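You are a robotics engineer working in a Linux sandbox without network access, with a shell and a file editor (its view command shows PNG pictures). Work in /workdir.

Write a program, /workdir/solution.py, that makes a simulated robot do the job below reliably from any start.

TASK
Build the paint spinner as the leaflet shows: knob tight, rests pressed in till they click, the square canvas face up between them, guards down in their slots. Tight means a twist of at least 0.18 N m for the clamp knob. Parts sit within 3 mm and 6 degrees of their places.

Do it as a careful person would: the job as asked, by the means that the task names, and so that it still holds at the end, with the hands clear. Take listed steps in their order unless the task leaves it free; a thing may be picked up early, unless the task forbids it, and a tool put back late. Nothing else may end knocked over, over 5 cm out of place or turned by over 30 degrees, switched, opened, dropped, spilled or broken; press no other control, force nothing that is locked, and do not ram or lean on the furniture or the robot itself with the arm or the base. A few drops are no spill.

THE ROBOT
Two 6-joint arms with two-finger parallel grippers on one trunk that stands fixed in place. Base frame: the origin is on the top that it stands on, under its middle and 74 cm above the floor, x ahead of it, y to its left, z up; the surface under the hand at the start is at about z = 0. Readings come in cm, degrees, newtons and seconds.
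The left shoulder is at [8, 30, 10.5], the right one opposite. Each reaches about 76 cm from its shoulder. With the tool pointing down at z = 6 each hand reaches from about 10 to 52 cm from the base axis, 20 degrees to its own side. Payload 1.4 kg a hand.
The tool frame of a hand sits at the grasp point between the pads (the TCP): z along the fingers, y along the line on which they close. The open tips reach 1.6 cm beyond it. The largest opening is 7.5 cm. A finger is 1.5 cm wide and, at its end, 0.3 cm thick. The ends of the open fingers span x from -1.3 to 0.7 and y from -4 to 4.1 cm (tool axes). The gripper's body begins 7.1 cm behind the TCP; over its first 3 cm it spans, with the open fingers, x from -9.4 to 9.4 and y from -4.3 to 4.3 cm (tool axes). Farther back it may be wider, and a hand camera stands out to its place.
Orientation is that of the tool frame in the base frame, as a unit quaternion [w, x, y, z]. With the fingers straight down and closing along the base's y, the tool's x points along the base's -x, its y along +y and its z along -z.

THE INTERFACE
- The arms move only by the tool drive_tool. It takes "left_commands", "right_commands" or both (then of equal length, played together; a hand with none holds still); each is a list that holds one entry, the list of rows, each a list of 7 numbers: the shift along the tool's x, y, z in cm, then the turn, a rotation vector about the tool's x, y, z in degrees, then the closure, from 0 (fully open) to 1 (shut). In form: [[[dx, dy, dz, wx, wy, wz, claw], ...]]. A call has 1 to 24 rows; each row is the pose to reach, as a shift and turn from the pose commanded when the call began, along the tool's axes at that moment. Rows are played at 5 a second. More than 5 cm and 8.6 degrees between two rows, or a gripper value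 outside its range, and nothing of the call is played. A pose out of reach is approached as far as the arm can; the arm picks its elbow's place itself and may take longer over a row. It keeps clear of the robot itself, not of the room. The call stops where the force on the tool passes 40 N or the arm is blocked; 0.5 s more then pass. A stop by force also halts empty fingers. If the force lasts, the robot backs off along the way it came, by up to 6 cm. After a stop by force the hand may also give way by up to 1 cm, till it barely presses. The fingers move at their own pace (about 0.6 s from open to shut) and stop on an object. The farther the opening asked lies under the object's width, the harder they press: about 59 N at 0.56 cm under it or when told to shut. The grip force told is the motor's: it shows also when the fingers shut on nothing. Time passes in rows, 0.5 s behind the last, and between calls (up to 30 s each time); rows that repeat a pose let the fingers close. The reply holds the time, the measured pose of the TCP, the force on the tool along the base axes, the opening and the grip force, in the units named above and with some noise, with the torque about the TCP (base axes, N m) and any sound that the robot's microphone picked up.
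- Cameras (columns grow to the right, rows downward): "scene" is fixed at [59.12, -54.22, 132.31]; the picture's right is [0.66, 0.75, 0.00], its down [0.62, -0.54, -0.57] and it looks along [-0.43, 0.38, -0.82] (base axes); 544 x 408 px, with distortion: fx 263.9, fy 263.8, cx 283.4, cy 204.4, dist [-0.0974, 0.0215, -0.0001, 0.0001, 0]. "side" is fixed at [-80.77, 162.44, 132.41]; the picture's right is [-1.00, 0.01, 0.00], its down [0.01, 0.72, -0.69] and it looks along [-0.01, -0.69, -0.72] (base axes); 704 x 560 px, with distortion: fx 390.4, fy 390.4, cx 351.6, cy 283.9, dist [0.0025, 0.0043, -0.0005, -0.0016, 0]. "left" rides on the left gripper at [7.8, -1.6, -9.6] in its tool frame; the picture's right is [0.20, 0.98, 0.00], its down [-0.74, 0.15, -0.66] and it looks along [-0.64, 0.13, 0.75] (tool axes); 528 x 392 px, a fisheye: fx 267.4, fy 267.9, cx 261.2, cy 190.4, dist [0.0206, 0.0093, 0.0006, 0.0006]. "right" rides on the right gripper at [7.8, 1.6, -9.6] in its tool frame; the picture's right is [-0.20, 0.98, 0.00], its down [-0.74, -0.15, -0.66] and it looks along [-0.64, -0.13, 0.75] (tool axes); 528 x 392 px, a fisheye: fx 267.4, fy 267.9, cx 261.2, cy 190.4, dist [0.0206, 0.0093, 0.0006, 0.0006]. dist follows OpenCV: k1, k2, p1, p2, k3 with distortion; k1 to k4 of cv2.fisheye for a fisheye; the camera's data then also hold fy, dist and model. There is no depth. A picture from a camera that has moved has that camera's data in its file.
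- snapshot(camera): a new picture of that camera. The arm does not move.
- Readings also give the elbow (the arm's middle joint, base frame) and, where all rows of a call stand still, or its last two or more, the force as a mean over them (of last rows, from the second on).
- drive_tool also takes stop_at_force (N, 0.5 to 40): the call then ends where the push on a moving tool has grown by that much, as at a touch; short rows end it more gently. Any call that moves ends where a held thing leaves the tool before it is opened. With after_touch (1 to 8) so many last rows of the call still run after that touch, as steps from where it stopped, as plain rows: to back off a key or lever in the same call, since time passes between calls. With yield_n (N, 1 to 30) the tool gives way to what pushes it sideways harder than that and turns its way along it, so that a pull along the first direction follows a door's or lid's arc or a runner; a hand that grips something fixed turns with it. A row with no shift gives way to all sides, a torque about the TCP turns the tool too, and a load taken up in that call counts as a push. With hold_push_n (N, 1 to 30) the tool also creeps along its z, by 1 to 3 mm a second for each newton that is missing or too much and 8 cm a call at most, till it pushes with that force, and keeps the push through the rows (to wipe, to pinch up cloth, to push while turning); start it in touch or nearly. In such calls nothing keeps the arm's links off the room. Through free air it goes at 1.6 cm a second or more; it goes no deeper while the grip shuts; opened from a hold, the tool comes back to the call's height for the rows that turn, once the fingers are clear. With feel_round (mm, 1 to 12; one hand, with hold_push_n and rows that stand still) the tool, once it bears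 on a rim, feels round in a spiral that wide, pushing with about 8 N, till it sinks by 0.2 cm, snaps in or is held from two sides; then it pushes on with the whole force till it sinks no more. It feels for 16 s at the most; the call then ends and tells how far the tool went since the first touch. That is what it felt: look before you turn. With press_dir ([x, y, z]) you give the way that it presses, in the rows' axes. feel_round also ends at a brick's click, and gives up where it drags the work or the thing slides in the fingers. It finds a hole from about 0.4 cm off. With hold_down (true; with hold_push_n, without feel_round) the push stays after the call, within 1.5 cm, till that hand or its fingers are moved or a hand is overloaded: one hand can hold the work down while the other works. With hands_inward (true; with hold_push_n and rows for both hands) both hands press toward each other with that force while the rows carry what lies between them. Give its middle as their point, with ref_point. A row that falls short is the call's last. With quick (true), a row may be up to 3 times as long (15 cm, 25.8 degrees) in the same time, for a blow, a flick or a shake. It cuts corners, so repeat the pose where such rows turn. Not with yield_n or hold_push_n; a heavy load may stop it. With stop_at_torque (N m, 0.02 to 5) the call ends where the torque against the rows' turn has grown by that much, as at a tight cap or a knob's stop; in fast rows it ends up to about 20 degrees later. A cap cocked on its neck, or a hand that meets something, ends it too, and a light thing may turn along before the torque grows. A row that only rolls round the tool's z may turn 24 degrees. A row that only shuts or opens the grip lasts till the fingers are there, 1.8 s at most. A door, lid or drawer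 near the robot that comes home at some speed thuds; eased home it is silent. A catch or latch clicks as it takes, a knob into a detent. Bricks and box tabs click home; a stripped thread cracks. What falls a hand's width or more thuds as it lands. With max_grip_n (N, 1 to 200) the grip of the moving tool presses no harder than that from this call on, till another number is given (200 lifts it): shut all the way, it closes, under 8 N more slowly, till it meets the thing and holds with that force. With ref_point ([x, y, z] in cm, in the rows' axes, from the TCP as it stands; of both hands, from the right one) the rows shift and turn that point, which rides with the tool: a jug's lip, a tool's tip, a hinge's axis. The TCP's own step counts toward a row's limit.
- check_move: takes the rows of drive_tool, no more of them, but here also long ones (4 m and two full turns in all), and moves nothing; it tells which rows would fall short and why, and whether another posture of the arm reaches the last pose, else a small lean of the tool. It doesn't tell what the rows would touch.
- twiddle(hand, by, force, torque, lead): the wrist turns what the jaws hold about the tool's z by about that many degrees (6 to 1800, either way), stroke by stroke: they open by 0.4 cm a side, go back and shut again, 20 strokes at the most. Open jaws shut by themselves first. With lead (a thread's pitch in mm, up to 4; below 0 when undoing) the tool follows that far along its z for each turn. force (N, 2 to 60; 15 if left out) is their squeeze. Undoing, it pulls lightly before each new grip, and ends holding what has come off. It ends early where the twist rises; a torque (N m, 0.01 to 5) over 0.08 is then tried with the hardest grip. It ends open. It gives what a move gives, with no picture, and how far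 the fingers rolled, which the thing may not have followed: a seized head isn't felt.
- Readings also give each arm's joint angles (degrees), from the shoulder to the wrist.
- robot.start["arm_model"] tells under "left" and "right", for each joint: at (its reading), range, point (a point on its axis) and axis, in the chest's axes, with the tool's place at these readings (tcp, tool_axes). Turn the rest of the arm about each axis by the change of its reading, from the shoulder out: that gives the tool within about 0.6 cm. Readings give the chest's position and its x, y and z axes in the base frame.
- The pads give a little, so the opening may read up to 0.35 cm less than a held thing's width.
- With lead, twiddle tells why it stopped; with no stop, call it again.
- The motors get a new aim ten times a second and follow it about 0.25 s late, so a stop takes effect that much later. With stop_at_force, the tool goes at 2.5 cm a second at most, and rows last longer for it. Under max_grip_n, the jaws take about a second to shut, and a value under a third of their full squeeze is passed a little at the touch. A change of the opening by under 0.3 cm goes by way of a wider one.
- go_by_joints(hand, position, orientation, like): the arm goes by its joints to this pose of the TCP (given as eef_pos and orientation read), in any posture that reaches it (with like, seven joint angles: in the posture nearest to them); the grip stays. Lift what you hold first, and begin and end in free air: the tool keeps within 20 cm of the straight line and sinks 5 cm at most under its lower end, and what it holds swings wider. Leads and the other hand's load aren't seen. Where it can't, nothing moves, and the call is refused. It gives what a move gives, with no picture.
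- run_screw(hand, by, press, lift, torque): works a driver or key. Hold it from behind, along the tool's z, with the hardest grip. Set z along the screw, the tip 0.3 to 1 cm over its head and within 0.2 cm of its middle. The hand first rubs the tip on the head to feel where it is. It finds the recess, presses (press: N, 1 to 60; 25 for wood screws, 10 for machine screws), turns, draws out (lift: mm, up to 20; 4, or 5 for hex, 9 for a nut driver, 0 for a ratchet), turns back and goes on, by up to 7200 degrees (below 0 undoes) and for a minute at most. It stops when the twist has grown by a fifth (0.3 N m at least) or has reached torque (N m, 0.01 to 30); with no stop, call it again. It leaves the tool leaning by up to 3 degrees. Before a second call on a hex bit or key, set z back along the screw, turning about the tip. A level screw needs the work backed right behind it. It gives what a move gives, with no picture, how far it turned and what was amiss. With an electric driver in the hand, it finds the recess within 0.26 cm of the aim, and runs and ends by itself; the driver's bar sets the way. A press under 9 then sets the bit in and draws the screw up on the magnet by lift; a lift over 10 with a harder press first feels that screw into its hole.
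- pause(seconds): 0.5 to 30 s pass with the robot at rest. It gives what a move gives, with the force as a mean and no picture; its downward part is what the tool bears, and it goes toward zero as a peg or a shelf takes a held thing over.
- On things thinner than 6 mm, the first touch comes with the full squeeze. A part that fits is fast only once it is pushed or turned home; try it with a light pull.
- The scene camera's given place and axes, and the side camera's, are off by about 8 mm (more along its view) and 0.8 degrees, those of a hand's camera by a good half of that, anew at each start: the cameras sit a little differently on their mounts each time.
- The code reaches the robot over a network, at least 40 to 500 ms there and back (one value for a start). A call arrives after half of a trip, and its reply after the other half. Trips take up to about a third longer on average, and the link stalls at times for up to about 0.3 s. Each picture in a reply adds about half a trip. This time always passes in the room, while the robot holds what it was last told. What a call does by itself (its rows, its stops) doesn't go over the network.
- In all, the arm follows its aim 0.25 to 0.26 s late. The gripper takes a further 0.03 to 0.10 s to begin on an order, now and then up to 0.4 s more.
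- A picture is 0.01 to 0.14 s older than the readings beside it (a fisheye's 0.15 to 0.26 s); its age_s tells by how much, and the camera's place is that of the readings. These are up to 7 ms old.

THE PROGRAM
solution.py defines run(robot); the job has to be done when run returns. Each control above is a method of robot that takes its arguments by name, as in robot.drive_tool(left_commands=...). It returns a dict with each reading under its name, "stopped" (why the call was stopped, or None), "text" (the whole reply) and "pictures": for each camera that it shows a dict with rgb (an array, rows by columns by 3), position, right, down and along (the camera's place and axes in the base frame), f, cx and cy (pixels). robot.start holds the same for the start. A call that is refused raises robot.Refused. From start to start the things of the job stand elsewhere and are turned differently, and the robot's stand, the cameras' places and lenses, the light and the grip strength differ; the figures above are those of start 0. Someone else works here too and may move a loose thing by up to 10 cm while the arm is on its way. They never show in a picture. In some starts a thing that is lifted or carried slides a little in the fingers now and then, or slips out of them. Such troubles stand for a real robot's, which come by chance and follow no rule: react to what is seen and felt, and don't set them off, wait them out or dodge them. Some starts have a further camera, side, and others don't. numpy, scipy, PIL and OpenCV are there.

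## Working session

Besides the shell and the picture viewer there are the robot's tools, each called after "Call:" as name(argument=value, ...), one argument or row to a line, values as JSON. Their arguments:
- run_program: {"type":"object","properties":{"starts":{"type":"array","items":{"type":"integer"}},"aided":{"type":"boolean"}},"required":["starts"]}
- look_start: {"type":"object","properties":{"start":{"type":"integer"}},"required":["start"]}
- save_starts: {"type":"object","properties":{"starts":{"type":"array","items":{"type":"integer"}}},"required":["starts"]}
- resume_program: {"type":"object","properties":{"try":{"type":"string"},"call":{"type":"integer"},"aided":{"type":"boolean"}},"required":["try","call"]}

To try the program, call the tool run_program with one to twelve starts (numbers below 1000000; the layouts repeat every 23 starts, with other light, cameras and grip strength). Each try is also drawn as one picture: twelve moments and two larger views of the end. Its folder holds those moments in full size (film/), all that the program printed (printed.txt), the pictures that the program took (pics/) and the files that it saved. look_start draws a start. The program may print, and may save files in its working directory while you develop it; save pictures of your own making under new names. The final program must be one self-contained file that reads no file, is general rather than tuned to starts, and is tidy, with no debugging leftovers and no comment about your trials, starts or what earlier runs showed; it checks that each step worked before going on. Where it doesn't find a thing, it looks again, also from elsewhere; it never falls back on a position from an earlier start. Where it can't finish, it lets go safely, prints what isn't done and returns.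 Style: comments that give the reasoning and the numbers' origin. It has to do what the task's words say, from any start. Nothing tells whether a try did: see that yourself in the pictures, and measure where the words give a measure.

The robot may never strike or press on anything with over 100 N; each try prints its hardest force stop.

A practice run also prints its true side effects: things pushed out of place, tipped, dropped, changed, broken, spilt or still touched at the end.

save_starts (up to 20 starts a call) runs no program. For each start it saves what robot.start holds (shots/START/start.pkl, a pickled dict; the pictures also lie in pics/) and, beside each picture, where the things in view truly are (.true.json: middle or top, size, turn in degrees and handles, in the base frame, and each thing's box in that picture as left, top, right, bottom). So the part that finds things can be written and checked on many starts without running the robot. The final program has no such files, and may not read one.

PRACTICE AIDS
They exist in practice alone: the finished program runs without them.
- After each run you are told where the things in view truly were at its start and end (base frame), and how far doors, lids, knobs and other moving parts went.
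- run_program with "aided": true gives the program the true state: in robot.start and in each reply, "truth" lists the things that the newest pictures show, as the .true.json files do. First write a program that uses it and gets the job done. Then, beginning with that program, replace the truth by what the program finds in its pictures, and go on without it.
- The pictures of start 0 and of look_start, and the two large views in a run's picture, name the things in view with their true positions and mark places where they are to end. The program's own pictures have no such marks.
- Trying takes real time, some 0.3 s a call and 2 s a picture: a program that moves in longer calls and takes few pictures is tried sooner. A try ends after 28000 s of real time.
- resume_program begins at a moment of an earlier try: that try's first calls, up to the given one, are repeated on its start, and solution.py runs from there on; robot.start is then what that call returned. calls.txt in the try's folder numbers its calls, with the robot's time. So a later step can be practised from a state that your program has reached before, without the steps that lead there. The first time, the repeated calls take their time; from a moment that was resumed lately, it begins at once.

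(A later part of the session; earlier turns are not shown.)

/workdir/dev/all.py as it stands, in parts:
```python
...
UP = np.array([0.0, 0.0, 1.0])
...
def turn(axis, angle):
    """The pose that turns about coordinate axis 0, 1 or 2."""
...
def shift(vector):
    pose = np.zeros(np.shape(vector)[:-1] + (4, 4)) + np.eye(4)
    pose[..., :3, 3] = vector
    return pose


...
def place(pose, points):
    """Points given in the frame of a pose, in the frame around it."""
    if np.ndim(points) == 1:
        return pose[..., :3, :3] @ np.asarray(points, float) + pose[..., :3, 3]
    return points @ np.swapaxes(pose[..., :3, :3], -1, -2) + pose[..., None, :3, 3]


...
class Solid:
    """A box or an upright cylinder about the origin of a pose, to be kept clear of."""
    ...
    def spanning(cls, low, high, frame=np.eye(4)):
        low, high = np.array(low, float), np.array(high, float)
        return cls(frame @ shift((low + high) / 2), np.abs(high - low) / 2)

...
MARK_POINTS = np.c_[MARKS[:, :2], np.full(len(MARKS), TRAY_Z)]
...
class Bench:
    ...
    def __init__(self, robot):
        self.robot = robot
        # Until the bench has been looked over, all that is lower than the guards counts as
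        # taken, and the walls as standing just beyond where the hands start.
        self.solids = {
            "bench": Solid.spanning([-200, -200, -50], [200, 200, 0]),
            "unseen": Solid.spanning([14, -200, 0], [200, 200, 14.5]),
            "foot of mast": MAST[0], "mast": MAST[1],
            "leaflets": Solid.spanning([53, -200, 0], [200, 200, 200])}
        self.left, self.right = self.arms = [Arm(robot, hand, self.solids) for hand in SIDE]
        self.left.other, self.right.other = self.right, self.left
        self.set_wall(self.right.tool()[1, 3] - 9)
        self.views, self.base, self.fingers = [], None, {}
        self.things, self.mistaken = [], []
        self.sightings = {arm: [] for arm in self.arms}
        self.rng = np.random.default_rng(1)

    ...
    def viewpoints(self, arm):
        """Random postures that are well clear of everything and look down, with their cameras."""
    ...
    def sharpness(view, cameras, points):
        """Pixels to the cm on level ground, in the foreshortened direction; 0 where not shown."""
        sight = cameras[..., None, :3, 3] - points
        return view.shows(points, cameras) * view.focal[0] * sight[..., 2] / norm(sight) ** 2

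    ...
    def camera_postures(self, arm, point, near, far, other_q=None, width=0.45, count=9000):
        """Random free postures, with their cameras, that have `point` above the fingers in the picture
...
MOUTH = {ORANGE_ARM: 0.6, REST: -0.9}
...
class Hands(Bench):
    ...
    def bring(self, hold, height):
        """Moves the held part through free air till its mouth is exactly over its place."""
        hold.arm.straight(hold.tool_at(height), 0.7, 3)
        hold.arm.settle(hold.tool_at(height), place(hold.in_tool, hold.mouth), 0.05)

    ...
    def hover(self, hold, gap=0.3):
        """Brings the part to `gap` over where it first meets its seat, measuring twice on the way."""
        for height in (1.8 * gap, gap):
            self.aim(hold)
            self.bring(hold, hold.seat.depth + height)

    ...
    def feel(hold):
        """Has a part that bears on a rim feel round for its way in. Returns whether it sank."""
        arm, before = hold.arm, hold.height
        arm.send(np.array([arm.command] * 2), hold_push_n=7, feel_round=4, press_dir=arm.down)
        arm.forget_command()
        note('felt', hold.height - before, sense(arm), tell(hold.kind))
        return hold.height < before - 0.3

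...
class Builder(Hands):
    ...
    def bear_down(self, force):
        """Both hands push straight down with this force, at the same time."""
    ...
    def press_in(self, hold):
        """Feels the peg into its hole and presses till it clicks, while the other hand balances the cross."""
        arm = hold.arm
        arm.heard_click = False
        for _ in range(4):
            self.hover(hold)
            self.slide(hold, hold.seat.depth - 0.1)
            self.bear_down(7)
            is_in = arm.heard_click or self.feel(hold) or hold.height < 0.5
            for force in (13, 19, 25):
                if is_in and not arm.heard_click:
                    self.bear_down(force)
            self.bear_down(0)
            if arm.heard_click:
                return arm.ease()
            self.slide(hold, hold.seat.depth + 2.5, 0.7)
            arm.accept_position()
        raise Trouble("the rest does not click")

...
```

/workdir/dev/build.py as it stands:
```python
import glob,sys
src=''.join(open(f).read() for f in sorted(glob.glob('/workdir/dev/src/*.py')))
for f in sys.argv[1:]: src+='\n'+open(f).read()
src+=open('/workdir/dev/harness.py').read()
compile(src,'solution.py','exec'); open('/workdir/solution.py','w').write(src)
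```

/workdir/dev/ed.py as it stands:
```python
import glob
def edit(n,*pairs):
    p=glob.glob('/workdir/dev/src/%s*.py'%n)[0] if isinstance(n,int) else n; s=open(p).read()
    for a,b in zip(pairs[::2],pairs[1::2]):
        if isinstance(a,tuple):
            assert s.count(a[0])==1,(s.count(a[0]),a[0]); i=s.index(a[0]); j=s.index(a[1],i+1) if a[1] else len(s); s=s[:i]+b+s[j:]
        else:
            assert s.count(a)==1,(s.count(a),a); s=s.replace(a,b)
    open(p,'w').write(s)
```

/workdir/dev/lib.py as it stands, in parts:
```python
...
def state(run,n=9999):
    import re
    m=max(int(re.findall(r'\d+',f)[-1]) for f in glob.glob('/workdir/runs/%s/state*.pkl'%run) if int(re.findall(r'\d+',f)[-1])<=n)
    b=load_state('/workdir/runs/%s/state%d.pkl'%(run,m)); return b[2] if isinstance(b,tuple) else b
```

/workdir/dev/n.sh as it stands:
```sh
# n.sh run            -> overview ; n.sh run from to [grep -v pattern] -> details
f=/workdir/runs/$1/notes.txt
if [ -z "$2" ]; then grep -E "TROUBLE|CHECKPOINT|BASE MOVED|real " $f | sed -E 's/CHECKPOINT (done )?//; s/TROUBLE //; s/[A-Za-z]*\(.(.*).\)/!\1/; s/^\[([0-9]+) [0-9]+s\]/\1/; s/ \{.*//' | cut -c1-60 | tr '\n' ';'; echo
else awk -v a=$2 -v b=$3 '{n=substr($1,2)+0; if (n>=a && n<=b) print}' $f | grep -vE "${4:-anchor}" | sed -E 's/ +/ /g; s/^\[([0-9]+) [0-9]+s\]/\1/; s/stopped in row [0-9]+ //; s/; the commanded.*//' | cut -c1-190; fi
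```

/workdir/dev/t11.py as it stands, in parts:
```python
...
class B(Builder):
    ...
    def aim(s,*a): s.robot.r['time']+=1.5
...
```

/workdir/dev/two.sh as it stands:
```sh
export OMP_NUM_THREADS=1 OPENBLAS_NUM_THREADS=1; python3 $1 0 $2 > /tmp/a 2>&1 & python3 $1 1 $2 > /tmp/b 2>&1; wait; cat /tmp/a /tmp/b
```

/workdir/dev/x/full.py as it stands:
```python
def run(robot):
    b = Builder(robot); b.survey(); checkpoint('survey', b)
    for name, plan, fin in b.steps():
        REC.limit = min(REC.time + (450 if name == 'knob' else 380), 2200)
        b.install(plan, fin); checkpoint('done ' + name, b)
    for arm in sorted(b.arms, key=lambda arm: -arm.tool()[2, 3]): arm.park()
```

```bash
cd /workdir/dev && python3 - <<'EOF'
from ed import edit
edit(50,'28, 48, width=0.6, count=20000','28, 52, width=0.6, count=40000','q[good >= 0.85 * good.max()]','q[good >= min(0.85 * good.max(), *np.sort(good)[-25:])]')
EOF
cat > t20.py <<'EOF'
from lib import *
for s in (69,71,78,80,82,75,79):
    b=state('024_start%d'%s,100)
    for n in [n for n in b.solids if not n.startswith(('bench','mast','side'))]: del b.solids[n]
    b.solids["unseen"]=Solid.spanning([14, -200, 0], [200, 200, 14.5]); b.solids["leaflets"]=Solid.spanning([53, -200, 0], [200, 200, 200])
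    for arm in [b.left]:
        arm.other.q=arm.other.parked; t0=time.time()
        q,c=b.camera_postures(arm,b.base[:3,3],28,52,width=.6,count=40000); good=(b.sharpness(b.narrow_view[arm], c, place(b.base, MARK_POINTS)) - 3).clip(0, 3).sum(1); q=q[good>=min(0.85 * good.max(), *np.sort(good)[-25:])]
        c=np.vstack([b.viewpoints(arm)[1] for _ in range(2)]); g2=(b.sharpness(b.narrow_view[arm], c, place(b.base, MARK_POINTS)) - 3).clip(0, 3).sum(1)
        print(s,arm.hand,len(good),len(q),np.sort(good)[[-1,-25]].round(),np.sort(g2)[[-1,-21]].round(),q.min(0).round(),q.max(0).round(),round(time.time()-t0,1))
EOF
python3 t20.py; sh n.sh 024_start88 411 740 | grep -vE "cross|lower|slide|bear |stopped:|text" | cut -c1-150 | head -60
```

```text
69 left 114 25 [63. 34.] [44. 21.] [ -89.   -4.   39.   14.  -57. -108.] [-36.  43. 112.  81.  30. 114.] 0.7
71 left 140 25 [61. 32.] [54. 18.] [ -83.    5.   38.   -3.  -38. -110.] [-43.  35. 108.  75.  21. 114.] 0.6
78 left 178 25 [63. 53.] [62. 46.] [ -82.  -31.   45.    9.  -54. -115.] [-10.  24. 141.  84.  36. 114.] 0.6
80 left 70 25 [54. 14.] [31. 10.] [ -83.  -10.   27.   -1.  -58. -113.] [-29.  40. 115.  76.  42. 115.] 0.7
82 left 146 25 [62. 33.] [61. 23.] [ -87.  -13.   30.   -8.  -55. -114.] [-34.  41. 126.  75.  24. 115.] 0.6
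75 left 250 40 [63. 58.] [63. 51.] [ -76.  -18.   31.   19.  -54. -112.] [-13.  40. 125.  84.  56. 113.] 0.6
79 left 140 25 [62. 46.] [60. 42.] [ -80.  -43.   58.    8.  -51. -115.] [ -9.  20. 141.  83.  38. 112.] 0.6
411 confirm knob 125 0.69 (-0.13 -0.16 7.88 t0.8 y12.4) | kno -0.1,-0.1 z7.7 y-175 t0
411 CHECKPOINT done knob
411 steady 3 -0.77 15 0 24
428 == rest 124 right 0.57 [ 0.1 0. -0.99] [-0.33 0. 2. ] 5.0 (5.93 -4.09 7.65 t0.0 y42.2)
430 sight rest 0.84 [ 0.11 -0.09 0.06]
434 sight rest 0.8 [-0.01 -0.03 0.05]
435 gripped 2.66 [-0.01 -0. 0.12 -0. 0.39 0. ]
437 TROUBLE Lost('(right hand): the held thing left the tool
452 canvas 0.79* 0.21 0.16 0.15
452 board 0.68* 0.22 0.25 0.16
452 rest 0.90* 0.80* 0.89* 0.88* 0.14 0.14 0.03
452 steady 1 -1.22 0 0 24
460 == rest 140 right 0.57 [ 0.1 0. -0.99] [-0.33 0. 2. ] 5.0 (5.94 -4.10 7.65 t0.0 y42.0)
462 sight rest 0.9 [ 0.06 -0.06 0.01]
465 sight rest 0.84 [0.01 0.09 0.05]
466 gripped 2.66 [ 0.04 -0. 0.17 0. 0.37 -0. ]
469 held rest 0.47 [ 0.03 -0.01 -0.02 -0.69 -0.67 -0. ] (6.01 -3.98 11.13 t0.7 y41.7) | res 6.0,-4.0 z10.4 y149 t1
473 held rest 0.71 [-0.03 0. 0.02 0.54 0.47 -0. ] (5.90 -3.83 9.05 t0.7 y42.6) | res 5.9,-3.9 z8.2 y150 t0
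481 felt -0.34 F-1,0,8 M0.02 w2.66 | res 5.9,-3.9 z7.0 y150 t1
490 confirm rest 140 0.92 (5.91 -3.99 7.74 t0.7 y-32.7) | res 5.9,-3.9 z6.9 y150 t1
490 CHECKPOINT done rest 1
490 steady 3 -0.17 45 3 24
507 == rest 142 right 0.02 [ 0.1 0. -0.99] [-0.33 0. 2. ] 5.0 (1.77 -7.23 7.65 t0.0 y-16.8)
509 sight rest 0.91 [ 0.08 -0.1 0.02]
513 sight rest 0.82 [-0.01 -0.01 0.07]
514 gripped 2.66 [-0.04 0. 0.15 -0. 0.08 -0. ]
517 held rest 0.88 [-0.06 0.02 0.08 -0.95 -0.22 0. ] (1.90 -7.20 11.18 t1.1 y-17.2) | res 7.0,1.1 z6.8 y-167 t1 | res 2.0,-7.2 z10.3 y104 t1
519 held rest 0.81 [-0.02 0. 0.01 -0.01 0.19 -0. ] (1.51 -6.99 9.02 t0.4 y-18.5) | res 7.0,1.1 z6.9 y-167 t1 | res 1.6,-7.1 z8.0 y103 t1
524 felt -0.45 F1,0,7 M0.00 w2.66 | res 7.0,1.1 z6.8 y-167 t1 | res 1.6,-7.0 z6.9 y102 t1
533 confirm rest 142 0.95 (1.61 -6.89 7.72 t1.0 y-78.1) | res 7.0,1.2 z6.9 y-167 t0 | res 1.6,-6.9 z6.8 y102 t1
533 CHECKPOINT done rest 2
533 steady 3 -0.49 90 1 24
552 == rest 143 right 0.01 [ 0.1 0. -0.99] [-0.33 0. 2. ] 5.0 (1.45 -6.98 7.65 t0.0 y-4.7)
554 sight rest 0.93 [ 0.07 -0.23 0.06]
556 sight rest 0.86 [0.05 0.06 0.04]
557 gripped 2.66 [-0.05 -0. 0.05 -0. 0.26 0. ]
560 held rest 0.78 [-0.01 0.01 0.09 -0.17 -0.68 -0. ] (1.42 -7.01 11.26 t1.2 y-4.5) | res -0.8,6.8 z6.9 y-79 t0 | res 1.4,-7.0 z10.4 y133 t2 | res 7.1
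564 held rest 0.9 [-0.05 -0. 0.07 -1.01 0.24 0. ] (1.00 -6.92 9.12 t1.1 y-7.7) | res -0.8,6.8 z6.9 y-79 t0 | res 1.1,-6.9 z8.2 y130 t1 | res 7.1,1.1 z
572 felt -0.46 F0,-1,8 M-0.03 w2.66 | res -0.7,6.8 z6.8 y-79 t0 | res 1.1,-6.9 z6.8 y131 t1 | res 7.1,1.0 z6.8 y-171 t1
581 confirm rest 143 0.96 (1.06 -6.85 7.74 t0.5 y-83.0) | res -0.8,7.0 z6.8 y-79 t3 | res 1.1,-6.8 z6.9 y131 t1 | res 7.1,1.1 z6.8 y-171 t1
581 CHECKPOINT done rest 3
589 inspect rest 141 0.79 [ 28.25 -27.44 1.42] 82.37
589 steady 4 10.06 90 2 24
611 == rest 141 right 10.4 [ 0.91 0. -0.41] [-0.96 0. 1.06] 3.9 (0.98 -6.83 7.65 t0.0 y67.8)
613 sight rest 0.81 [-0.04 0.03 -0. ]
617 sight rest 0.78 [ 0.06 -0.06 0.02]
618 gripped 2.66 [ 0.05 0. 0.13 -0. -1.74 -0. ]
622 held rest 0.27 [-0. -0.01 -0. 0.06 -0.15 0. ] (0.98 -6.90 10.99 t0.3 y67.7) | res 0.9,-7.0 z10.0 y26 t0 | res -6.9,-0.7 z6.8 y8 t3 | res 7.0,0.6 z
628 held rest 0.27 [-0. 0. 0.01 -0.01 0.23 -0. ] (0.48 -6.97 9.14 t0.2 y63.7) | res 0.5,-7.2 z8.1 y22 t0 | res -6.9,-0.7 z6.8 y8 t3 | res 7.0,0.6 z6.9
634 felt -0.2 F0,-2,8 M-0.05 w2.66 | res 0.6,-6.7 z7.4 y23 t3 | res -6.9,-1.0 z6.8 y11 t2 | res 6.9,1.0 z6.9 y-139 t1 | res -1.1,6.9 z7.0 y-83 t1
637 held rest 0.24 [-0.01 -0. -0. 0. 0.05 -0. ] (0.24 -7.28 10.98 t1.1 y63.9) | res 0.2,-7.3 z9.9 y22 t1 | res -6.8,-1.0 z6.8 y11 t2 | res 7.0,1.0 z6.
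641 held rest 0.24 [ 0.02 0. 0.01 0.01 -0.17 -0. ] (0.93 -6.90 9.07 t0.5 y66.4) | res 0.9,-7.0 z8.0 y25 t0 | res -6.8,-0.9 z6.9 y11 t2 | res 7.0,1.0 z
648 felt -0.17 F0,-1,8 M0.05 w2.66 | res 0.6,-7.3 z7.4 y24 t3 | res -6.8,-1.1 z6.8 y11 t2 | res 7.0,0.9 z6.8 y-139 t1 | res -1.0,6.8 z7.0 y-83 t1
651 held rest 0.25 [-0.02 0. -0.01 -0.05 0.34 -0. ] (0.67 -7.41 10.63 t0.6 y64.0) | res 0.6,-7.6 z9.6 y22 t1 | res -6.8,-1.1 z6.9 y11 t3 | res 7.0,0.8
654 held rest 0.23 [ 0.01 -0. 0.01 -0.07 -0.13 0. ] (0.90 -6.98 9.02 t0.2 y67.0) | res 0.9,-7.2 z8.0 y25 t1 | res -6.8,-1.1 z6.9 y11 t3 | res 7.0,0.8 
659 felt -0.0 F0,-1,8 M-0.04 w2.66 | res 0.8,-7.1 z7.5 y24 t3 | res -6.8,-1.1 z6.9 y12 t1 | res 7.0,1.2 z6.8 y-138 t1 | res -1.1,6.9 z6.9 y-83 t1
662 held rest 0.23 [-0.02 0. -0. -0.01 0.2 -0. ] (0.20 -7.10 10.76 t0.7 y64.3) | res 0.1,-7.1 z9.7 y23 t1 | res -6.8,-1.0 z6.9 y11 t3 | res 7.0,0.9 z6
668 held rest 0.22 [ 0. -0.01 0. -0.14 -0.06 -0. ] (1.01 -6.95 9.03 t0.2 y66.8) | res 0.9,-7.0 z8.0 y25 t1 | res -6.8,-1.0 z6.9 y11 t3 | res 7.0,0.9 z
676 felt -0.06 F-1,-1,8 M0.00 w2.66 | res 0.7,-7.2 z7.5 y22 t3 | res -6.7,-1.1 z6.9 y12 t1 | res 7.0,1.1 z6.8 y-138 t1 | res -1.1,6.8 z6.9 y-83 t1
678 TROUBLE Trouble('the rest does not click')
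```

```bash
cd /workdir/dev && python3 - <<'EOF'
from ed import edit
edit(50,'''        taken = [arm.q]
''','''        taken, sighting = [arm.q], True
''','''            q = q[good >= min(0.85 * good.max(), *np.sort(good)[-25:])]''','''            q = q[good >= min(0.85 * good.max(), *np.sort(good)[-25 if sighting else -6:])]''',
'(0.6 if kind.tint == "yellow" else 0.42)','{"yellow": 0.56, "red": 0.33}.get(kind.tint, 0.42)',
'        # Only yellow parts have look-alikes: each other, and brass nuts of other kits.\n','        # Yellow parts have look-alikes: each other, and brass nuts of other kits. A bearing shows no red from its side.\n')
edit(60,'''        self.mouth = MOUTH.get(self.kind, 0) * UP
''','''        self.mouth, self.misses = MOUTH.get(self.kind, 0) * UP, -1
''',
('        """Brings the part to `gap` over','            self.bring(hold, hold.seat.depth + height)'),
'''        """Brings the part to `gap` over where it first meets its seat, measuring twice on the way. After
        two misses the measure is likely to be off again, so the part is aimed 2.5 mm to one side after another."""
        hold.misses += 1
        for height in (1.8 * gap, gap):
            self.aim(hold)
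            hold.in_tool = hold.in_tool @ shift(place(turn(2, 120 * hold.misses), [0.25 * (hold.misses > 1), 0, 0]))
''',
'''        for _ in range(4):
            self.hover(hold)''','''        for _ in range(5):
            self.hover(hold)''')
edit(70,'''        for _ in range(4):
            self.hover(hold)''','''        for _ in range(5):
            self.hover(hold)''')
import pickle
L=pickle.load(open('../runs/024_start70/log.pkl','rb'))
for t in L[-1][2]['truth']: print({k:v for k,v in t.items() if k not in('box','size')})
EOF
sh n.sh 024_start70; grep -E "CHECKPOINT" ../runs/024_start70/notes.txt | awk '{print $2,$5,$6}' | tr '\n' ' '; cd ..; N=8 sh dev/two.sh dev/t11.py '[5,21]'; python3 dev/build.py dev/x/full.py; cp -r dev/src dev/src_025
```

```text
{'name': 'spinner base', 'centre': [34.5, -14.0, 3.8], 'yaw': -90.0, 'tilt': 0, 'foot_top_z': [0.0, 7.5]}
{'name': 'ball bearing', 'centre': [34.5, -14.0, 5.1], 'yaw': 5.0, 'tilt': 0, 'foot_top_z': [4.7, 5.5]}
{'name': 'brass spacer', 'centre': [34.5, -14.0, 4.0], 'yaw': -173.0, 'tilt': 180, 'foot_top_z': [3.3, 4.7]}
{'name': 'spinner hub', 'centre': [34.5, -14.1, 6.0], 'yaw': 124.0, 'tilt': 0, 'foot_top_z': [2.9, 9.1]}
{'name': 'black spinner arm', 'centre': [34.5, -14.0, 7.1], 'yaw': 128.0, 'tilt': 0, 'foot_top_z': [6.5, 7.7]}
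{'name': 'orange spinner arm', 'centre': [34.5, -14.1, 7.1], 'yaw': 37.0, 'tilt': 0, 'foot_top_z': [6.5, 7.7]}
{'name': 'square canvas', 'centre': [34.5, -14.2, 10.3], 'yaw': -53.0, 'tilt': 1, 'foot_top_z': [9.3, 11.3]}
{'name': 'splash guard', 'centre': [22.9, -13.9, 7.8], 'yaw': -90.0, 'tilt': 0, 'foot_top_z': [1.3, 14.3]}
{'name': 'splash guard', 'centre': [34.5, -2.3, 7.8], 'yaw': 0.0, 'tilt': 0, 'foot_top_z': [1.3, 14.3]}
{'name': 'splash guard', 'centre': [46.3, -13.9, 7.8], 'yaw': -90.0, 'tilt': 0, 'foot_top_z': [1.3, 14.3]}
{'name': 'splash guard', 'centre': [34.6, -25.6, 7.8], 'yaw': 0.0, 'tilt': 0, 'foot_top_z': [1.3, 14.3]}
{'name': 'clamp knob', 'centre': [34.5, -14.1, 8.6], 'yaw': -115.0, 'tilt': 0, 'foot_top_z': [7.7, 9.6]}
{'name': 'canvas rest', 'centre': [30.2, -8.6, 8.8], 'yaw': 1.0, 'tilt': 2, 'foot_top_z': [6.9, 10.7]}
{'name': 'canvas rest', 'centre': [40.1, -9.9, 8.7], 'yaw': -129.0, 'tilt': 1, 'foot_top_z': [6.9, 10.6]}
{'name': 'canvas rest', 'centre': [29.0, -18.3, 8.8], 'yaw': -52.0, 'tilt': 0, 'foot_top_z': [6.9, 10.6]}
{'name': 'canvas rest', 'centre': [38.9, -19.5, 8.7], 'yaw': 20.0, 'tilt': 0, 'foot_top_z': [6.8, 10.6]}
96 survey;128 lower bearing;215 spacer;240 upper bearing;272 hub;309 black arm;345 orange arm;426 knob;463 rest 1;501 rest 2;554 rest 3;607 rest 4;646 canvas;684 guard 1;719 guard 2;781 guard 3;819 guard 4;823 real 2185 cpu 192;
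221s]   307s] lower bearing 515s] spacer  550s] upper bearing 598s] hub  676s] black arm 753s] orange arm 934s] knob  1005s] rest 1 1078s] rest 2 1178s] rest 3 1278s] rest 4 1356s] canvas  1430s] guard 1 1493s] guard 2 1601s] guard 3 1666s] guard 4 5 BEA r0 SPA r0 BEA r0 HUB r0 BLA r4 ORA r1 KNO r0 RES (14,0) r1 | cpu 21 sim 568
21 BEA r0 SPA r0 BEA r0 HUB r0 BLA r0D r1 [15s] ORA r0 KNO r0 RES (1,0) r0 | cpu 25 sim 656
```

```bash
cd /workdir/dev && python3 - <<'EOF'
from ed import edit
edit(70,'''            is_in = arm.heard_click or self.feel(hold) or hold.height < 0.5
            for force in (13, 19, 25):
                if is_in and not arm.heard_click:
                    self.bear_down(force)
''','''            is_in = arm.heard_click or self.feel(hold) or hold.height < 0.5
            for force in (13, 19, 25) if is_in else ():
                self.bear_down(force)
                if arm.heard_click:
                    break
''')
edit('x/full.py',"(450 if name == 'knob' else 380)","420")
EOF
cd ..; python3 dev/build.py dev/x/full.py; rm -r dev/src_025; cp -r dev/src dev/src_025
```

```text
(no output)
```

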